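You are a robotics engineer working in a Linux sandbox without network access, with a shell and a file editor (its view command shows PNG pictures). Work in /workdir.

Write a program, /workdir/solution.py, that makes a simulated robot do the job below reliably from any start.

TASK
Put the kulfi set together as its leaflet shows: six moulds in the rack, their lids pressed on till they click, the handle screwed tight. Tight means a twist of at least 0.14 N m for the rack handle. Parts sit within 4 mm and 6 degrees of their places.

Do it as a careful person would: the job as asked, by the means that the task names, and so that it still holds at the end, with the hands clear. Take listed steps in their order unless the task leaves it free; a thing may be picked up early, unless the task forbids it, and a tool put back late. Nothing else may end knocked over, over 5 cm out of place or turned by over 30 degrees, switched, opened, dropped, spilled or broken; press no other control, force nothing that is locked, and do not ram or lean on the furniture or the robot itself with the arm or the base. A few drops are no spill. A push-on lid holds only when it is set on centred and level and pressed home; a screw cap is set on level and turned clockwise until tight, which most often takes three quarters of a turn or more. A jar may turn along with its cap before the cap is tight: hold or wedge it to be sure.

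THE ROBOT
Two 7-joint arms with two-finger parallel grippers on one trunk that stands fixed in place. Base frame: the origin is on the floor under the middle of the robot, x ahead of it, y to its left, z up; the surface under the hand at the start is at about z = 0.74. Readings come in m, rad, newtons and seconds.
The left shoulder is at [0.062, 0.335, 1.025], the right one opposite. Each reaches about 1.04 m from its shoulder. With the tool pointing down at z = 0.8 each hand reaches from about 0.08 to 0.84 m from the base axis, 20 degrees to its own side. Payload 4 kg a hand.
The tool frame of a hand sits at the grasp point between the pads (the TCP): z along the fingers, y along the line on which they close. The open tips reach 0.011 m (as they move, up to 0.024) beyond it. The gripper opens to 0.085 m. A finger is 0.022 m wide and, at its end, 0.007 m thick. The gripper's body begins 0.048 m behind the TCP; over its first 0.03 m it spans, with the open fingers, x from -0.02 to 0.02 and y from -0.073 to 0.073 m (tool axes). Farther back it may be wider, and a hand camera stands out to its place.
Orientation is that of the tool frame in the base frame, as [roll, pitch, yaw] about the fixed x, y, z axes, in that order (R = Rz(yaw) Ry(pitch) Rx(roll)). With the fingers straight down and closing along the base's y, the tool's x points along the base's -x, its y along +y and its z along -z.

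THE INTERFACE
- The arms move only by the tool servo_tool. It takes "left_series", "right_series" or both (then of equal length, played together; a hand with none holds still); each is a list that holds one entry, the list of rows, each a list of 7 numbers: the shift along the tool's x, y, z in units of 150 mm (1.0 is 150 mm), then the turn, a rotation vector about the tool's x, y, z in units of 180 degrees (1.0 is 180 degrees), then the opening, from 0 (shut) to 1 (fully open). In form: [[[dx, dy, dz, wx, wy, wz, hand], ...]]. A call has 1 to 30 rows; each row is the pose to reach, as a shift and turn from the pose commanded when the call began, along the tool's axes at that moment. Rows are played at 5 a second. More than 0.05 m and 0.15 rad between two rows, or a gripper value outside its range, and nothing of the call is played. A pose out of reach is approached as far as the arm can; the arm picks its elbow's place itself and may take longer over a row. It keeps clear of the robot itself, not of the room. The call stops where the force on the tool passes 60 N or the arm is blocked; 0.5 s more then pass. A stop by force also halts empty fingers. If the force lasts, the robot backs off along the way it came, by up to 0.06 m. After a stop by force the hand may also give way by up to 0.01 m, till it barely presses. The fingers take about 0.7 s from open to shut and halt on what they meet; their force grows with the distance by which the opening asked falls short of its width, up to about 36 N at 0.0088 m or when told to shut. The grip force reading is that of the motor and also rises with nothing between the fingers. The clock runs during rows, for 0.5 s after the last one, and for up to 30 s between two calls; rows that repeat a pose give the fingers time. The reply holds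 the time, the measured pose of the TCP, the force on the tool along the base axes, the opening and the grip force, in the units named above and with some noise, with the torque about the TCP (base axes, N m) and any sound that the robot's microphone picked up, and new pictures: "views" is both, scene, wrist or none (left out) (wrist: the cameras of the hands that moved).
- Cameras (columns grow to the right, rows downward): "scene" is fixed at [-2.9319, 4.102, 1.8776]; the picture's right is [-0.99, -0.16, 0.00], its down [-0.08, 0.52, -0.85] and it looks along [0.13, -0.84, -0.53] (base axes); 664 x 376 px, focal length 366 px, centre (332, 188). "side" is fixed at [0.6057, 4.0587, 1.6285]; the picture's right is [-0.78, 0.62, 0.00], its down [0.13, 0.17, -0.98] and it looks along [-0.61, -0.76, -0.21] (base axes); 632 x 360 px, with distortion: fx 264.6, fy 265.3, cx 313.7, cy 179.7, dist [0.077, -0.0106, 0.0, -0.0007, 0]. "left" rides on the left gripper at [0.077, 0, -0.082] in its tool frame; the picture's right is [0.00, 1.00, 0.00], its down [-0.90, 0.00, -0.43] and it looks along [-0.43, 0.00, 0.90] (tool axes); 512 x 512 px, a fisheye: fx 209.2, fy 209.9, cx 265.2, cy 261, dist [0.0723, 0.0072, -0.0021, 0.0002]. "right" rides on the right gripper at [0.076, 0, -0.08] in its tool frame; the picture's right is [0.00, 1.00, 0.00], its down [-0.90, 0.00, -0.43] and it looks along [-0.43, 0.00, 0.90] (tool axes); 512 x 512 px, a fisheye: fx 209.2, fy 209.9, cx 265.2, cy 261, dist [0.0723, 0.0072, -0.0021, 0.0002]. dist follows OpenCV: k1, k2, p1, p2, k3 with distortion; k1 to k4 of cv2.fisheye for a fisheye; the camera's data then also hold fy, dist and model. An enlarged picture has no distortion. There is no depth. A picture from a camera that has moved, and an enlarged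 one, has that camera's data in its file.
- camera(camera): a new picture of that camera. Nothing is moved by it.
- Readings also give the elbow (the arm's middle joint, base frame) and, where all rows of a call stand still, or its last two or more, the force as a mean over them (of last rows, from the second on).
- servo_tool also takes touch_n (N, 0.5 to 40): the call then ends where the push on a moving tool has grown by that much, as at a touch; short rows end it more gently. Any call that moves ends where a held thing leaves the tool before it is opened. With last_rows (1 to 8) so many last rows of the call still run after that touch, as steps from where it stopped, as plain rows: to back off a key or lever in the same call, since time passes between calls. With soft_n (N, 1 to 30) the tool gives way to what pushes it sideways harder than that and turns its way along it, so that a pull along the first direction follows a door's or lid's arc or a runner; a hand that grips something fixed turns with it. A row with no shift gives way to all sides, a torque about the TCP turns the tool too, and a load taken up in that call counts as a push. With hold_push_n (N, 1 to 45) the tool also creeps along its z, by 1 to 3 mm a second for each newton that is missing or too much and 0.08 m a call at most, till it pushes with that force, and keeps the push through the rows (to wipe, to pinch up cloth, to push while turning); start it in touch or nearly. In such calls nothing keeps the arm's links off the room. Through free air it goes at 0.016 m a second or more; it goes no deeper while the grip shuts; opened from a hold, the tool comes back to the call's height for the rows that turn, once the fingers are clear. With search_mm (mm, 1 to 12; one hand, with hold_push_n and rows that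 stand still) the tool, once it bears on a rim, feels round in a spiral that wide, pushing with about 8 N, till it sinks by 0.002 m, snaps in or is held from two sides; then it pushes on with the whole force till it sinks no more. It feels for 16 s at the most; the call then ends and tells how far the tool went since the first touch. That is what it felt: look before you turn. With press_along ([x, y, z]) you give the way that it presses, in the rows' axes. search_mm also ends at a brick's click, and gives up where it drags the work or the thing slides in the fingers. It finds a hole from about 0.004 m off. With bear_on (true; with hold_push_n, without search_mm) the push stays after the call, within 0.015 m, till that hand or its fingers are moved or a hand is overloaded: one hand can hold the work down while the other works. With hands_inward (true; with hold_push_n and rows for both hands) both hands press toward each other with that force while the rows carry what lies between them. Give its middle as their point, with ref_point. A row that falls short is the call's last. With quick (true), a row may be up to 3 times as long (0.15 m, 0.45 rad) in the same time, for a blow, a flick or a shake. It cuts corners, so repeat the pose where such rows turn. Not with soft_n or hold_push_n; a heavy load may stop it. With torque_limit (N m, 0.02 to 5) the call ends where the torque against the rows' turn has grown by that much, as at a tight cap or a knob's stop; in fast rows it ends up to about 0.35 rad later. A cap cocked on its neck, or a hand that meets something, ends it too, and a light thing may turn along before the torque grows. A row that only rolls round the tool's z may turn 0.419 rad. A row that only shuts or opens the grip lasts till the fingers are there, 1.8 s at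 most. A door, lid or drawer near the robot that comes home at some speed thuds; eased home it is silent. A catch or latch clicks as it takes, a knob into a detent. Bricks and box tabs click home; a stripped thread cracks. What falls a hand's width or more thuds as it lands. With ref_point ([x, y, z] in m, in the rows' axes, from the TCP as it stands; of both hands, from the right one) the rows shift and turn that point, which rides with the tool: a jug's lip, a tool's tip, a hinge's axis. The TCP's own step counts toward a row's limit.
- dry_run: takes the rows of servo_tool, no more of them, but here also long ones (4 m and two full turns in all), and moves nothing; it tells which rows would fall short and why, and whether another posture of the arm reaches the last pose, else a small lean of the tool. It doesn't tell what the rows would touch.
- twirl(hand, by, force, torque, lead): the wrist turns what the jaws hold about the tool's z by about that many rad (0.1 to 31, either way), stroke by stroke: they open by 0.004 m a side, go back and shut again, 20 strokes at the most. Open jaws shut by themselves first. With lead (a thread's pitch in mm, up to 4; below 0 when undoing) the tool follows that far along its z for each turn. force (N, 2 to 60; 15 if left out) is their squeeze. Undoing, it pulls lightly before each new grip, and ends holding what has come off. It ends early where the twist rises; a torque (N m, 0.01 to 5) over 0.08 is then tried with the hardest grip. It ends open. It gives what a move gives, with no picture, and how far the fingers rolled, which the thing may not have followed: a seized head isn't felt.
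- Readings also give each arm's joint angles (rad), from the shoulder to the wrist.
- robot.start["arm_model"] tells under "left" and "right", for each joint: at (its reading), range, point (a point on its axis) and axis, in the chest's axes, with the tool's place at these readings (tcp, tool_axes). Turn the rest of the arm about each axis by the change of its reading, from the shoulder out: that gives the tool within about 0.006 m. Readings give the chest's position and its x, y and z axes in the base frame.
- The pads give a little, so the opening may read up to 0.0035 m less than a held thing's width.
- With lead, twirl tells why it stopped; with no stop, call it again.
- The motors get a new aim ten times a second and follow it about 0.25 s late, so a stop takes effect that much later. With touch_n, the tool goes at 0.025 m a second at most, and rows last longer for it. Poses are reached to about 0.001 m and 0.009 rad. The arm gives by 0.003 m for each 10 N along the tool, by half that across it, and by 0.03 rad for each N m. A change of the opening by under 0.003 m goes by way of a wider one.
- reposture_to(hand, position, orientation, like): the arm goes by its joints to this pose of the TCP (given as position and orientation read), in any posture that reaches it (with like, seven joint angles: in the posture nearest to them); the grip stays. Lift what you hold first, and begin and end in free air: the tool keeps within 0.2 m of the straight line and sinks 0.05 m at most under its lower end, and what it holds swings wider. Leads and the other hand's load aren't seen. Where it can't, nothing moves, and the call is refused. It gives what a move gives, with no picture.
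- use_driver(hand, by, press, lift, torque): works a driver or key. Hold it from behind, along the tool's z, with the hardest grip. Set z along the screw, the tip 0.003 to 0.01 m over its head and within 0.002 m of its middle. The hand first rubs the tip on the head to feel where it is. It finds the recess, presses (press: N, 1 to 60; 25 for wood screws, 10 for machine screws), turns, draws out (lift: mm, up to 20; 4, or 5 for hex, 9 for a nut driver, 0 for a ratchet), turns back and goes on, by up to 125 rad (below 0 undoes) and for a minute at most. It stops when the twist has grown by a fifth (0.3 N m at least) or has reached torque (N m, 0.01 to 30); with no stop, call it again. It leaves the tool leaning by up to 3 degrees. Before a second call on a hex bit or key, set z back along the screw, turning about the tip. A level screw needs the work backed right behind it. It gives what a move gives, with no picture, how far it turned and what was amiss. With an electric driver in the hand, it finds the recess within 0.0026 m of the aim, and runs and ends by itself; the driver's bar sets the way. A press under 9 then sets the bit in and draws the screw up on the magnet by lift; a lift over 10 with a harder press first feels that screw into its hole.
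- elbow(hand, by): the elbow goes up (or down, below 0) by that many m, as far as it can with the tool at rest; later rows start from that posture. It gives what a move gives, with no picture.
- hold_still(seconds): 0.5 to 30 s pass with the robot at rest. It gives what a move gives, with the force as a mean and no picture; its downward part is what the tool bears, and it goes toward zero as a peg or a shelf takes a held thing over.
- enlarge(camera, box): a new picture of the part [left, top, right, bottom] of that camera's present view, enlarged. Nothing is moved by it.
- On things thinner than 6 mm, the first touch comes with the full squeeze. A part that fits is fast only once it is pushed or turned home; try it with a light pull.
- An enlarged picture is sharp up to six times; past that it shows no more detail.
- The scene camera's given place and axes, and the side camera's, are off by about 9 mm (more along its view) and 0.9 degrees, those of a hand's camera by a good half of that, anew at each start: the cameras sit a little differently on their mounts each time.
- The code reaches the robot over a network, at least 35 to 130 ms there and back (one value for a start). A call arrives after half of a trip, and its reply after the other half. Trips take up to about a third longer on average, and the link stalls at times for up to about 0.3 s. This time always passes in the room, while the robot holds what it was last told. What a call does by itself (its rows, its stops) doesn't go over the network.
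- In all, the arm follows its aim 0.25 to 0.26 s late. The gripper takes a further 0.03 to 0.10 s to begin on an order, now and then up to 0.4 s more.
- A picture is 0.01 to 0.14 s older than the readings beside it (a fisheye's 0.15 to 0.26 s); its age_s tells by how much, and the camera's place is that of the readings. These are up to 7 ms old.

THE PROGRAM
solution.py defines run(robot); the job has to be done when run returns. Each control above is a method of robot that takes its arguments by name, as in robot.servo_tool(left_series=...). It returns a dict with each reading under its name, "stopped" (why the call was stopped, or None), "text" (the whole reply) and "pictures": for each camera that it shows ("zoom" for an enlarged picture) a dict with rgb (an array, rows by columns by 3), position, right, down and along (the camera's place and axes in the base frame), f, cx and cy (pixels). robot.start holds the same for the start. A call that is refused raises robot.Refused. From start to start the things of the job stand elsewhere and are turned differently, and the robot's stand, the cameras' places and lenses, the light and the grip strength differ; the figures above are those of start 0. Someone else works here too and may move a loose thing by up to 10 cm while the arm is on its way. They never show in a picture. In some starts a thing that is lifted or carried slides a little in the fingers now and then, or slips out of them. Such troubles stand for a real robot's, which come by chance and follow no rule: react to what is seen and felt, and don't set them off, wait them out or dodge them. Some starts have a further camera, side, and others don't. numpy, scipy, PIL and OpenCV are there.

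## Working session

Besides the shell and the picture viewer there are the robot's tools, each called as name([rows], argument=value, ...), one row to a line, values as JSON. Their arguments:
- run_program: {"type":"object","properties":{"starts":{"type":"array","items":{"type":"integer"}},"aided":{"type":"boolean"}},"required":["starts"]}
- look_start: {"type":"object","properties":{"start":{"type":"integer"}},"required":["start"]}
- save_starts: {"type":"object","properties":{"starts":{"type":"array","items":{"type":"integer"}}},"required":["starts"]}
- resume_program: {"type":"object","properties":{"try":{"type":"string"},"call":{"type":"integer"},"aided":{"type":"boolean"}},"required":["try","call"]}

Start 0 reads:
t: 0.0
left_position: [0.4538, 0.0738, 1.0315]
left_orientation: [3.141, 0.0, -3.141]
left_wrist_force: [-0.3, -0.1, -0.2]
left_wrist_torque: [-0.01, 0.03, 0.01]
left_grip_width: 0.0854
left_grip_force: 0.0
left_joint angles: [0.33, 0.429, -0.38, 1.389, 0.159, 1.353, 2.429]
left_elbow: [0.2279, 0.2809, 1.4054]
right_position: [0.4817, -0.4014, 1.0479]
right_orientation: [3.141, 0.002, -3.141]
right_wrist_force: [0.3, 0.3, -0.7]
right_wrist_torque: [0.01, 0.01, 0.02]
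right_grip_width: 0.0851
right_grip_force: 0.1
right_joint angles: [0.501, 0.384, 0.977, 1.529, -0.321, 1.398, -2.644]
right_elbow: [0.2069, -0.2566, 1.4136]
chest position: [0.0001, -0.0, 1.0247]
chest axes: [[1.0, 0.0, 0.0], [0.0, 1.0, 0.0], [0.0, 0.0, 1.0]]
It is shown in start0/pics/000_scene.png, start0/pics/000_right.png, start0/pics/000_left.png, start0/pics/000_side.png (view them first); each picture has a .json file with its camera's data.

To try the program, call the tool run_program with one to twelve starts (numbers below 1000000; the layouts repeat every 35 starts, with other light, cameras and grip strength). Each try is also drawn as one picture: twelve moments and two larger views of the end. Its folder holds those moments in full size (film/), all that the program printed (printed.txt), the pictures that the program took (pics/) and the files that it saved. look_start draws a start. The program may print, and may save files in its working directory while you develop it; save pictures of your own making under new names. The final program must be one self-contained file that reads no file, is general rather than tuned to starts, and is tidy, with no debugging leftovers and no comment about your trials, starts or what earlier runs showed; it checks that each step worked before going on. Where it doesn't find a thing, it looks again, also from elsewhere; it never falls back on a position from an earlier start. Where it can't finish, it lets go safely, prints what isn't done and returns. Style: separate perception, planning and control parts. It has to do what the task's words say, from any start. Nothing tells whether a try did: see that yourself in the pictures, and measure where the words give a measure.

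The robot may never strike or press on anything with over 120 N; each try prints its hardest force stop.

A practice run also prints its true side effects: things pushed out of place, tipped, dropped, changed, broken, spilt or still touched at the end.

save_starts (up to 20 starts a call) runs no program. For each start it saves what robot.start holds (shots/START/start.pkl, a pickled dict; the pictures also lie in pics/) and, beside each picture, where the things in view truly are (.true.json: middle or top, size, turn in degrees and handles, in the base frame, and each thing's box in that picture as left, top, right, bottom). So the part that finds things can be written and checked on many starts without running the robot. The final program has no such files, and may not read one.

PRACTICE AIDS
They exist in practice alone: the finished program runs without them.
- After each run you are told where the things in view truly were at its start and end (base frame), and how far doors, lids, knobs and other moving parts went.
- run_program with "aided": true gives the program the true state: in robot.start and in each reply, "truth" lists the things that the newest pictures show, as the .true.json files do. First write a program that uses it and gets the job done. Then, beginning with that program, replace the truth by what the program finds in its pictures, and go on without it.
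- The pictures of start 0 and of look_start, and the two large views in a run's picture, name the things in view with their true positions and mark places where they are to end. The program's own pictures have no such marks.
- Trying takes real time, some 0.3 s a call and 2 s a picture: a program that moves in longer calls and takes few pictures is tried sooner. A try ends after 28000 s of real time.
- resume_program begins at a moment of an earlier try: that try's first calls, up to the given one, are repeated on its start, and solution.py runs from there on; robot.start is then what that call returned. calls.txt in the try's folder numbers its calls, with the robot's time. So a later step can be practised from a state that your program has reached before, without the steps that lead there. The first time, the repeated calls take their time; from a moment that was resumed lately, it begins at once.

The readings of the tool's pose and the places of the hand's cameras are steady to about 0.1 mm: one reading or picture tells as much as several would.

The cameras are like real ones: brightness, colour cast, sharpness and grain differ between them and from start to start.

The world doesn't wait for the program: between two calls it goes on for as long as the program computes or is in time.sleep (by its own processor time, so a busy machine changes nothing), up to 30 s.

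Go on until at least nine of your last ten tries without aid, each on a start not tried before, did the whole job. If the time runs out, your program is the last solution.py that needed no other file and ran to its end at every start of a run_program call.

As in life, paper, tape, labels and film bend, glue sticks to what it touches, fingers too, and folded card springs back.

```bash
cd /workdir; ls -laR . | head -50; nproc; free -g; python3 -V; pip list 2>/dev/null | head -80
```

```text
.:
total 16
drwxr-xr-x  4 agent agent 4096 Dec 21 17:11 .
drwxr-xr-x 22 root  root  4096 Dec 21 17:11 ..
drwxr-xr-x  2 agent agent 4096 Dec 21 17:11 pics
drwxr-xr-x  3 agent agent 4096 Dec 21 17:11 start0

./pics:
total 8
drwxr-xr-x 2 agent agent 4096 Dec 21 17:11 .
drwxr-xr-x 4 agent agent 4096 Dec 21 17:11 ..

./start0:
total 12
drwxr-xr-x 3 agent agent 4096 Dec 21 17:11 .
drwxr-xr-x 4 agent agent 4096 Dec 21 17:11 ..
drwxr-xr-x 2 agent agent 4096 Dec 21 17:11 pics

./start0/pics:
total 1296
drwxr-xr-x 2 agent agent   4096 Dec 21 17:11 .
drwxr-xr-x 3 agent agent   4096 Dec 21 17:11 ..
-rw-r--r-- 1 agent agent    271 Jan  1  1970 000_left.json
-rw-r--r-- 1 agent agent 301945 Jan  1  1970 000_left.png
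-rw-r--r-- 1 agent agent    270 Jan  1  1970 000_right.json
-rw-r--r-- 1 agent agent 302198 Jan  1  1970 000_right.png
-rw-r--r-- 1 agent agent    199 Jan  1  1970 000_scene.json
-rw-r--r-- 1 agent agent 397279 Jan  1  1970 000_scene.png
-rw-r--r-- 1 agent agent    272 Jan  1  1970 000_side.json
-rw-r--r-- 1 agent agent 296038 Jan  1  1970 000_side.png
2
               total        used        free      shared  buff/cache   available
Mem:               3           0           3           0           0           3
Swap:              0           0           0
Python 3.13.15
```

View /workdir/start0/pics/000_scene.png

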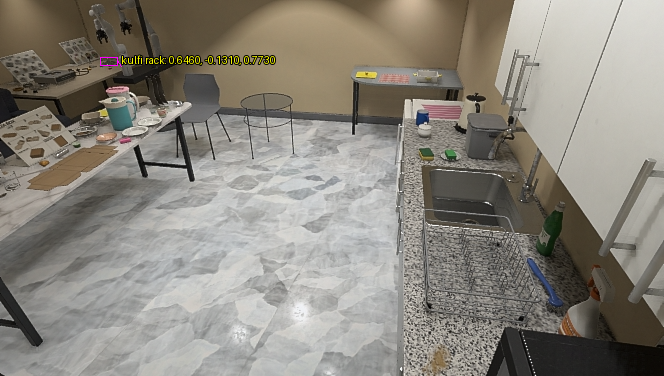

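View /workdir/start0/pics/000_right.png

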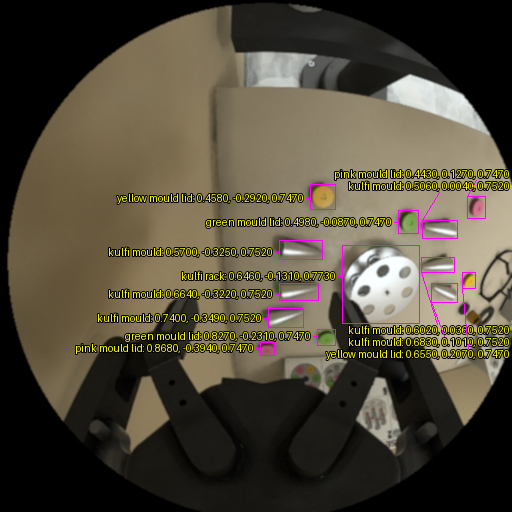

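View /workdir/start0/pics/000_left.png

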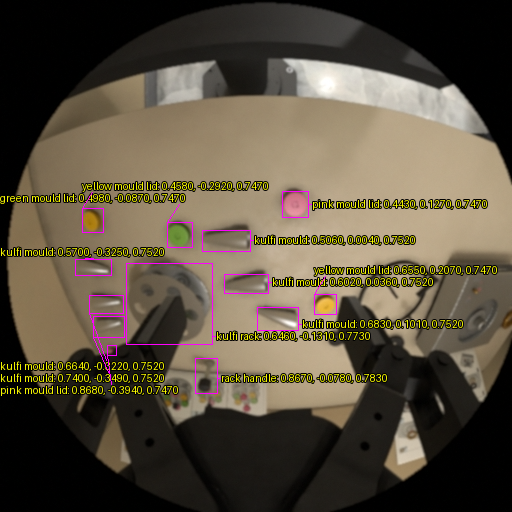

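View /workdir/start0/pics/000_side.png

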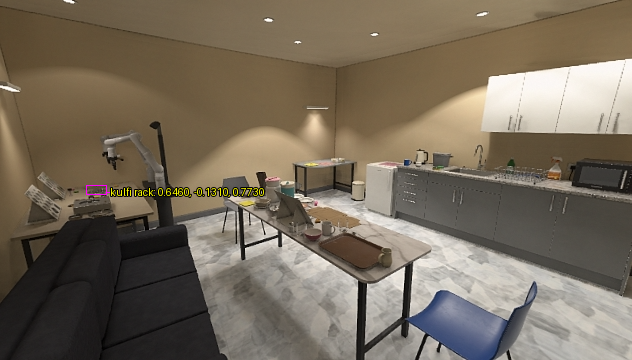

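save_starts(starts=[0,1,2,3,4,5,6,7,8,9,10,11])

```text
shots/0: start.pkl, pics/000_scene.true.json, pics/000_right.true.json, pics/000_left.true.json, pics/000_side.true.json
shots/1: start.pkl, pics/000_scene.true.json, pics/000_right.true.json, pics/000_left.true.json, pics/000_side.true.json
shots/2: start.pkl, pics/000_scene.true.json, pics/000_right.true.json, pics/000_left.true.json, pics/000_side.true.json
shots/3: start.pkl, pics/000_scene.true.json, pics/000_right.true.json, pics/000_left.true.json, pics/000_side.true.json
shots/4: start.pkl, pics/000_scene.true.json, pics/000_right.true.json, pics/000_left.true.json, pics/000_side.true.json
shots/5: start.pkl, pics/000_scene.true.json, pics/000_right.true.json, pics/000_left.true.json, pics/000_side.true.json
shots/6: start.pkl, pics/000_scene.true.json, pics/000_right.true.json, pics/000_left.true.json, pics/000_side.true.json
shots/7: start.pkl, pics/000_scene.true.json, pics/000_right.true.json, pics/000_left.true.json, pics/000_side.true.json
shots/8: start.pkl, pics/000_scene.true.json, pics/000_right.true.json, pics/000_left.true.json, pics/000_side.true.json
shots/9: start.pkl, pics/000_scene.true.json, pics/000_right.true.json, pics/000_left.true.json, pics/000_side.true.json
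shots/10: start.pkl, pics/000_scene.true.json, pics/000_right.true.json, pics/000_left.true.json, pics/000_side.true.json
shots/11: start.pkl, pics/000_scene.true.json, pics/000_right.true.json, pics/000_left.true.json, pics/000_side.true.json
```

```bash
cd /workdir; cat start0/pics/*.json; python3 -c "
import numpy, scipy, cv2, PIL
print(numpy.__version__, scipy.__version__, cv2.__version__, PIL.__version__)
"; python3 -c "import matplotlib" ; python3 -c "import sklearn"; python3 -c "import torch"; which gcc g++ cc; lscpu | head -20
```

```text
{"position": [0.377, 0.0738, 1.1132], "right": [-0.0007, 1.0, 0.0022], "down": [0.9029, -0.0003, 0.4297], "along": [0.4297, 0.0022, -0.9029], "f": 209.2, "cx": 265.2, "cy": 261.0, "fy": 209.9, "dist": [0.0723, 0.0072, -0.0021, 0.0002], "model": "fisheye", "age_s": 0.229}{"position": [0.4052, -0.4014, 1.1284], "right": [-0.0013, 1.0, 0.0013], "down": [0.9023, 0.0006, 0.431], "along": [0.431, 0.0018, -0.9023], "f": 209.2, "cx": 265.2, "cy": 261.0, "fy": 209.9, "dist": [0.0723, 0.0072, -0.0021, 0.0002], "model": "fisheye", "age_s": 0.192}{"position": [-2.9319, 4.102, 1.8776], "right": [-0.9879, -0.1551, 0.0], "down": [-0.0818, 0.5212, -0.8495], "along": [0.1318, -0.8392, -0.5276], "f": 366.3, "cx": 332.0, "cy": 188.0, "age_s": 0.112}{"position": [0.6057, 4.0587, 1.6285], "right": [-0.7817, 0.6236, 0.0], "down": [0.1331, 0.1668, -0.977], "along": [-0.6093, -0.7637, -0.2134], "f": 264.6, "cx": 313.7, "cy": 179.7, "fy": 265.3, "dist": [0.077, -0.0106, 0.0, -0.0007, 0], "model": "radial", "age_s": 0.092}2.3.5 1.16.1 4.12.0 12.3.0Traceback (most recent call last):
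  File "<string>", line 1, in <module>
    import matplotlib
ModuleNotFoundError: No module named 'matplotlib'
Traceback (most recent call last):
  File "<string>", line 1, in <module>
    import sklearn
ModuleNotFoundError: No module named 'sklearn'
Traceback (most recent call last):
  File "<string>", line 1, in <module>
    import torch
ModuleNotFoundError: No module named 'torch'
which: no gcc in (/usr/local/sbin:/usr/local/bin:/usr/sbin:/usr/bin:/sbin:/bin)
which: no g++ in (/usr/local/sbin:/usr/local/bin:/usr/sbin:/usr/bin:/sbin:/bin)
which: no cc in (/usr/local/sbin:/usr/local/bin:/usr/sbin:/usr/bin:/sbin:/bin)
bash: lscpu: command not found
```

```bash
cd /workdir; ls -R shots/0; cat shots/0/pics/000_left.true.json; echo; cat shots/0/pics/000_right.true.json; echo; python3 -c "
import pickle
s=pickle.load(open('shots/0/start.pkl','rb'))
for k,v in s.items():
    if k=='pictures':
        for c,p in v.items(): print(c,{a:(b.shape if a=='rgb' else b) for a,b in p.items()})
    else: print(k,repr(v))
"
```

```text
shots/0:
pics
start.pkl

shots/0/pics:
000_left.json
000_left.png
000_left.true.json
000_right.json
000_right.png
000_right.true.json
000_scene.json
000_scene.png
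000_scene.true.json
000_side.json
000_side.png
000_side.true.json
{"time_s": 0.0, "things": [{"name": "kulfi rack", "centre": [0.646, -0.131, 0.773], "size": [0.172, 0.172, 0.066], "yaw": -94.0, "tilt": 0, "foot_top_z": [0.74, 0.806], "box": [126, 263, 212, 344]}, {"name": "kulfi mould", "centre": [0.506, 0.004, 0.752], "size": [0.035, 0.035, 0.086], "yaw": 157.0, "tilt": 83, "foot_top_z": [0.726, 0.778], "box": [202, 230, 250, 251]}, {"name": "kulfi mould", "centre": [0.57, -0.325, 0.752], "size": [0.035, 0.035, 0.086], "yaw": -33.0, "tilt": 83, "foot_top_z": [0.726, 0.778], "box": [75, 259, 111, 275]}, {"name": "kulfi mould", "centre": [0.602, 0.036, 0.752], "size": [0.035, 0.035, 0.086], "yaw": 166.0, "tilt": 83, "foot_top_z": [0.726, 0.778], "box": [224, 274, 268, 293]}, {"name": "kulfi mould", "centre": [0.664, -0.322, 0.752], "size": [0.035, 0.035, 0.086], "yaw": -19.0, "tilt": 83, "foot_top_z": [0.726, 0.778], "box": [89, 295, 123, 313]}, {"name": "kulfi mould", "centre": [0.683, 0.101, 0.752], "size": [0.035, 0.035, 0.086], "yaw": 140.0, "tilt": 83, "foot_top_z": [0.726, 0.778], "box": [257, 307, 298, 330]}, {"name": "kulfi mould", "centre": [0.74, -0.349, 0.752], "size": [0.035, 0.035, 0.086], "yaw": -9.0, "tilt": 83, "foot_top_z": [0.726, 0.778], "box": [93, 316, 124, 337]}, {"name": "green mould lid", "centre": [0.498, -0.087, 0.747], "size": [0.043, 0.043, 0.015], "yaw": 172.0, "tilt": 0, "foot_top_z": [0.74, 0.755], "box": [167, 222, 192, 247]}, {"name": "yellow mould lid", "centre": [0.458, -0.292, 0.747], "size": [0.043, 0.043, 0.015], "yaw": 173.0, "tilt": 0, "foot_top_z": [0.74, 0.755], "box": [82, 208, 103, 232]}, {"name": "pink mould lid", "centre": [0.443, 0.127, 0.747], "size": [0.043, 0.043, 0.015], "yaw": 158.0, "tilt": 0, "foot_top_z": [0.74, 0.755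], "box": [282, 191, 308, 217]}, {"name": "green mould lid", "centre": [0.827, -0.231, 0.747], "size": [0.043, 0.043, 0.015], "yaw": 144.0, "tilt": 0, "foot_top_z": [0.74, 0.755]}, {"name": "yellow mould lid", "centre": [0.655, 0.207, 0.747], "size": [0.043, 0.043, 0.015], "yaw": -35.0, "tilt": 0, "foot_top_z": [0.74, 0.755], "box": [314, 294, 336, 314]}, {"name": "pink mould lid", "centre": [0.868, -0.394, 0.747], "size": [0.043, 0.043, 0.015], "yaw": 40.0, "tilt": 0, "foot_top_z": [0.74, 0.755], "box": [107, 345, 116, 355]}, {"name": "rack handle", "centre": [0.867, -0.078, 0.783], "size": [0.032, 0.032, 0.086], "yaw": 154.0, "tilt": 0, "foot_top_z": [0.74, 0.826], "box": [195, 358, 217, 393]}]}
{"time_s": 0.0, "things": [{"name": "kulfi rack", "centre": [0.646, -0.131, 0.773], "size": [0.172, 0.172, 0.066], "yaw": -94.0, "tilt": 0, "foot_top_z": [0.74, 0.806], "box": [342, 245, 419, 323]}, {"name": "kulfi mould", "centre": [0.506, 0.004, 0.752], "size": [0.035, 0.035, 0.086], "yaw": 157.0, "tilt": 83, "foot_top_z": [0.726, 0.778], "box": [422, 220, 457, 238]}, {"name": "kulfi mould", "centre": [0.57, -0.325, 0.752], "size": [0.035, 0.035, 0.086], "yaw": -33.0, "tilt": 83, "foot_top_z": [0.726, 0.778], "box": [279, 240, 322, 259]}, {"name": "kulfi mould", "centre": [0.602, 0.036, 0.752], "size": [0.035, 0.035, 0.086], "yaw": 166.0, "tilt": 83, "foot_top_z": [0.726, 0.778], "box": [421, 257, 454, 272]}, {"name": "kulfi mould", "centre": [0.664, -0.322, 0.752], "size": [0.035, 0.035, 0.086], "yaw": -19.0, "tilt": 83, "foot_top_z": [0.726, 0.778], "box": [279, 283, 318, 300]}, {"name": "kulfi mould", "centre": [0.683, 0.101, 0.752], "size": [0.035, 0.035, 0.086], "yaw": 140.0, "tilt": 83, "foot_top_z": [0.726, 0.778], "box": [431, 283, 457, 302]}, {"name": "kulfi mould",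 "centre": [0.74, -0.349, 0.752], "size": [0.035, 0.035, 0.086], "yaw": -9.0, "tilt": 83, "foot_top_z": [0.726, 0.778], "box": [268, 308, 303, 327]}, {"name": "green mould lid", "centre": [0.498, -0.087, 0.747], "size": [0.043, 0.043, 0.015], "yaw": 172.0, "tilt": 0, "foot_top_z": [0.74, 0.755], "box": [398, 210, 418, 233]}, {"name": "yellow mould lid", "centre": [0.458, -0.292, 0.747], "size": [0.043, 0.043, 0.015], "yaw": 173.0, "tilt": 0, "foot_top_z": [0.74, 0.755], "box": [310, 184, 335, 209]}, {"name": "pink mould lid", "centre": [0.443, 0.127, 0.747], "size": [0.043, 0.043, 0.015], "yaw": 158.0, "tilt": 0, "foot_top_z": [0.74, 0.755], "box": [467, 196, 485, 218]}, {"name": "green mould lid", "centre": [0.827, -0.231, 0.747], "size": [0.043, 0.043, 0.015], "yaw": 144.0, "tilt": 0, "foot_top_z": [0.74, 0.755], "box": [317, 329, 335, 345]}, {"name": "yellow mould lid", "centre": [0.655, 0.207, 0.747], "size": [0.043, 0.043, 0.015], "yaw": -35.0, "tilt": 0, "foot_top_z": [0.74, 0.755], "box": [462, 272, 475, 288]}, {"name": "pink mould lid", "centre": [0.868, -0.394, 0.747], "size": [0.043, 0.043, 0.015], "yaw": 40.0, "tilt": 0, "foot_top_z": [0.74, 0.755], "box": [260, 342, 274, 355]}, {"name": "rack handle", "centre": [0.867, -0.078, 0.783], "size": [0.032, 0.032, 0.086], "yaw": 154.0, "tilt": 0, "foot_top_z": [0.74, 0.826]}]}
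stopped None
text 't: 0.0\nleft_position: [0.4538, 0.0738, 1.0315]\nleft_orientation: [3.141, 0.0, -3.141]\nleft_wrist_force: [-0.3, -0.1, -0.2]\nleft_wrist_torque: [-0.01, 0.03, 0.01]\nleft_grip_width: 0.0854\nleft_grip_force: 0.0\nleft_joint angles: [0.33, 0.429, -0.38, 1.389, 0.159, 1.353, 2.429]\nleft_elbow: [0.2279, 0.2809, 1.4054]\nright_position: [0.4817, -0.4014, 1.0479]\nright_orientation: [3.141, 0.002, -3.141]\nright_wrist_force: [0.3, 0.3, -0.7]\nright_wrist_torque: [0.01, 0.01, 0.02]\nright_grip_width: 0.0851\nright_grip_force: 0.1\nright_joint angles: [0.501, 0.384, 0.977, 1.529, -0.321, 1.398, -2.644]\nright_elbow: [0.2069, -0.2566, 1.4136]\nchest position: [0.0001, -0.0, 1.0247]\nchest axes: [[1.0, 0.0, 0.0], [0.0, 1.0, 0.0], [0.0, 0.0, 1.0]]'
t 0.0
left_position [0.4538, 0.0738, 1.0315]
left_orientation [3.141, 0.0, -3.141]
left_wrist_force [-0.3, -0.1, -0.2]
left_wrist_torque [-0.01, 0.03, 0.01]
left_grip_width 0.0854
left_grip_force 0.0
left_joint angles [0.33, 0.429, -0.38, 1.389, 0.159, 1.353, 2.429]
left_elbow [0.2279, 0.2809, 1.4054]
right_position [0.4817, -0.4014, 1.0479]
right_orientation [3.141, 0.002, -3.141]
right_wrist_force [0.3, 0.3, -0.7]
right_wrist_torque [0.01, 0.01, 0.02]
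right_grip_width 0.0851
right_grip_force 0.1
right_joint angles [0.501, 0.384, 0.977, 1.529, -0.321, 1.398, -2.644]
right_elbow [0.2069, -0.2566, 1.4136]
chest position [0.0001, -0.0, 1.0247]
chest axes [[1.0, 0.0, 0.0], [0.0, 1.0, 0.0], [0.0, 0.0, 1.0]]
scene {'position': array([-2.9319,  4.102 ,  1.8776]), 'right': array([-0.9879, -0.1551,  0.    ]), 'down': array([-0.0818,  0.5212, -0.8495]), 'along': array([ 0.1318, -0.8392, -0.5276]), 'f': 366.3, 'cx': 332.0, 'cy': 188.0, 'age_s': 0.112, 'rgb': (376, 664, 3)}
right {'position': array([ 0.4052, -0.4014,  1.1284]), 'right': array([-0.0013,  1.    ,  0.0013]), 'down': array([9.023e-01, 6.000e-04, 4.310e-01]), 'along': array([ 0.431 ,  0.0018, -0.9023]), 'f': 209.2, 'cx': 265.2, 'cy': 261.0, 'fy': 209.9, 'dist': array([ 0.0723,  0.0072, -0.0021,  0.0002]), 'model': 'fisheye', 'age_s': 0.192, 'rgb': (512, 512, 3)}
left {'position': array([0.377 , 0.0738, 1.1132]), 'right': array([-7.0e-04,  1.0e+00,  2.2e-03]), 'down': array([ 9.029e-01, -3.000e-04,  4.297e-01]), 'along': array([ 0.4297,  0.0022, -0.9029]), 'f': 209.2, 'cx': 265.2, 'cy': 261.0, 'fy': 209.9, 'dist': array([ 0.0723,  0.0072, -0.0021,  0.0002]), 'model': 'fisheye', 'age_s': 0.229, 'rgb': (512, 512, 3)}
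side {'position': array([0.6057, 4.0587, 1.6285]), 'right': array([-0.7817,  0.6236,  0.    ]), 'down': array([ 0.1331,  0.1668, -0.977 ]), 'along': array([-0.6093, -0.7637, -0.2134]), 'f': 264.6, 'cx': 313.7, 'cy': 179.7, 'fy': 265.3, 'dist': array([ 0.077 , -0.0106,  0.    , -0.0007,  0.    ]), 'model': 'radial', 'age_s': 0.092, 'rgb': (360, 632, 3)}
arm_model {'left': {'at': [0.32934, 0.4297, -0.37978, 1.38998, 0.15882, 1.35176, 2.4295], 'range': [[-3.05433, 3.05433], [-2.19911, 2.19911], [-3.05433, 3.05433], [0.03491, 2.53073], [-3.05433, 3.05433], [-2.04204, 2.04204], [-3.05433, 3.05433]], 'point': [[0.06, 0.33, -0.1284], [0.0617, 0.3351, 0.0], [0.1467, 0.3128, 0.1913], [0.2257, 0.2795, 0.3835], [0.3758, 0.1417, 0.3392], [0.4539, 0.074, 0.3162], [0.4538, 0.0738, 0.1488]], 'axis': [[0.0, 0.0, -1.0], [0.3234, 0.9463, 0.0], [0.3942, -0.1347, 0.9091], [0.6192, 0.7699, -0.1544], [0.7389, -0.6379, -0.2171], [0.6535, 0.757, 0.0], [0.0001, -0.0001, -1.0]], 'slides': [False, False, False, False, False, False, False], 'tcp': [0.4539, 0.0738, 0.0067], 'tool_axes': [[-1.0, 0.0, -0.0001], [0.0, 1.0, -0.0001], [0.0001, -0.0001, -1.0]]}, 'right': {'at': [0.50108, 0.3838, 0.97756, 1.52943, -0.32062, 1.39783, -2.64365], 'range': [[-3.05433, 3.05433], [-2.19911, 2.19911], [-3.05433, 3.05433], [0.03491, 2.53073], [-3.05433, 3.05433], [-2.04204, 2.04204], [-3.05433, 3.05433]], 'point': [[0.06, -0.33, -0.1284], [0.0626, -0.3347, 0.0], [0.1347, -0.3025, 0.1951], [0.2064, -0.2591, 0.3882], [0.3895, -0.3517, 0.3506], [0.4813, -0.4013, 0.3325], [0.4816, -0.4013, 0.1651]], 'axis': [[0.0, 0.0, 1.0], [-0.4804, 0.877, 0.0], [-0.3284, -0.1799, -0.9272], [0.4057, 0.8597, -0.3105], [-0.8658, 0.4703, 0.1708], [0.4773, 0.8787, 0.0001], [-0.0013, 0.0006, 1.0]], 'slides': [False, False, False, False,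 False, False, False], 'tcp': [0.4817, -0.4013, 0.023], 'tool_axes': [[-1.0, -0.0004, -0.0013], [-0.0004, 1.0, -0.0006], [0.0013, -0.0006, -1.0]]}}
```

save_starts(starts=[12,13,14,15,16,17,18,19])

```text
shots/12: start.pkl, pics/000_scene.true.json, pics/000_right.true.json, pics/000_left.true.json, pics/000_side.true.json
shots/13: start.pkl, pics/000_scene.true.json, pics/000_right.true.json, pics/000_left.true.json, pics/000_side.true.json
shots/14: start.pkl, pics/000_scene.true.json, pics/000_right.true.json, pics/000_left.true.json, pics/000_side.true.json
shots/15: start.pkl, pics/000_scene.true.json, pics/000_right.true.json, pics/000_left.true.json, pics/000_side.true.json
shots/16: start.pkl, pics/000_scene.true.json, pics/000_right.true.json, pics/000_left.true.json, pics/000_side.true.json
shots/17: start.pkl, pics/000_scene.true.json, pics/000_right.true.json, pics/000_left.true.json, pics/000_side.true.json
shots/18: start.pkl, pics/000_scene.true.json, pics/000_right.true.json, pics/000_left.true.json, pics/000_side.true.json
shots/19: start.pkl, pics/000_scene.true.json, pics/000_right.true.json, pics/000_left.true.json, pics/000_side.true.json
```

```bash
cd /workdir; mkdir -p dev; cat > dev/sheet.py <<'E'
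import sys, numpy as np, cv2, glob
def sheet(files, out, cols=4, size=None):
    ims=[cv2.imread(f) if isinstance(f,str) else f for f in files]
    if size: ims=[cv2.resize(i,size,interpolation=cv2.INTER_AREA) for i in ims]
    h=max(i.shape[0] for i in ims); w=max(i.shape[1] for i in ims)
    rows=(len(ims)+cols-1)//cols
    S=np.zeros((rows*h,cols*w,3),np.uint8)
    for k,i in enumerate(ims):
        S[(k//cols)*h:(k//cols)*h+i.shape[0],(k%cols)*w:(k%cols)*w+i.shape[1]]=i
    cv2.imwrite(out,S)
if __name__=='__main__':
    sheet(sys.argv[3:],sys.argv[1],int(sys.argv[2]))
E
python3 dev/sheet.py dev/a.png 4 $(for i in 0 1 2 3 4 5; do echo shots/$i/pics/000_right.png shots/$i/pics/000_left.png; done)
python3 dev/sheet.py dev/b.png 4 $(for i in 6 7 8 9 10 11; do echo shots/$i/pics/000_right.png shots/$i/pics/000_left.png; done)
```

```text
(no output)
```

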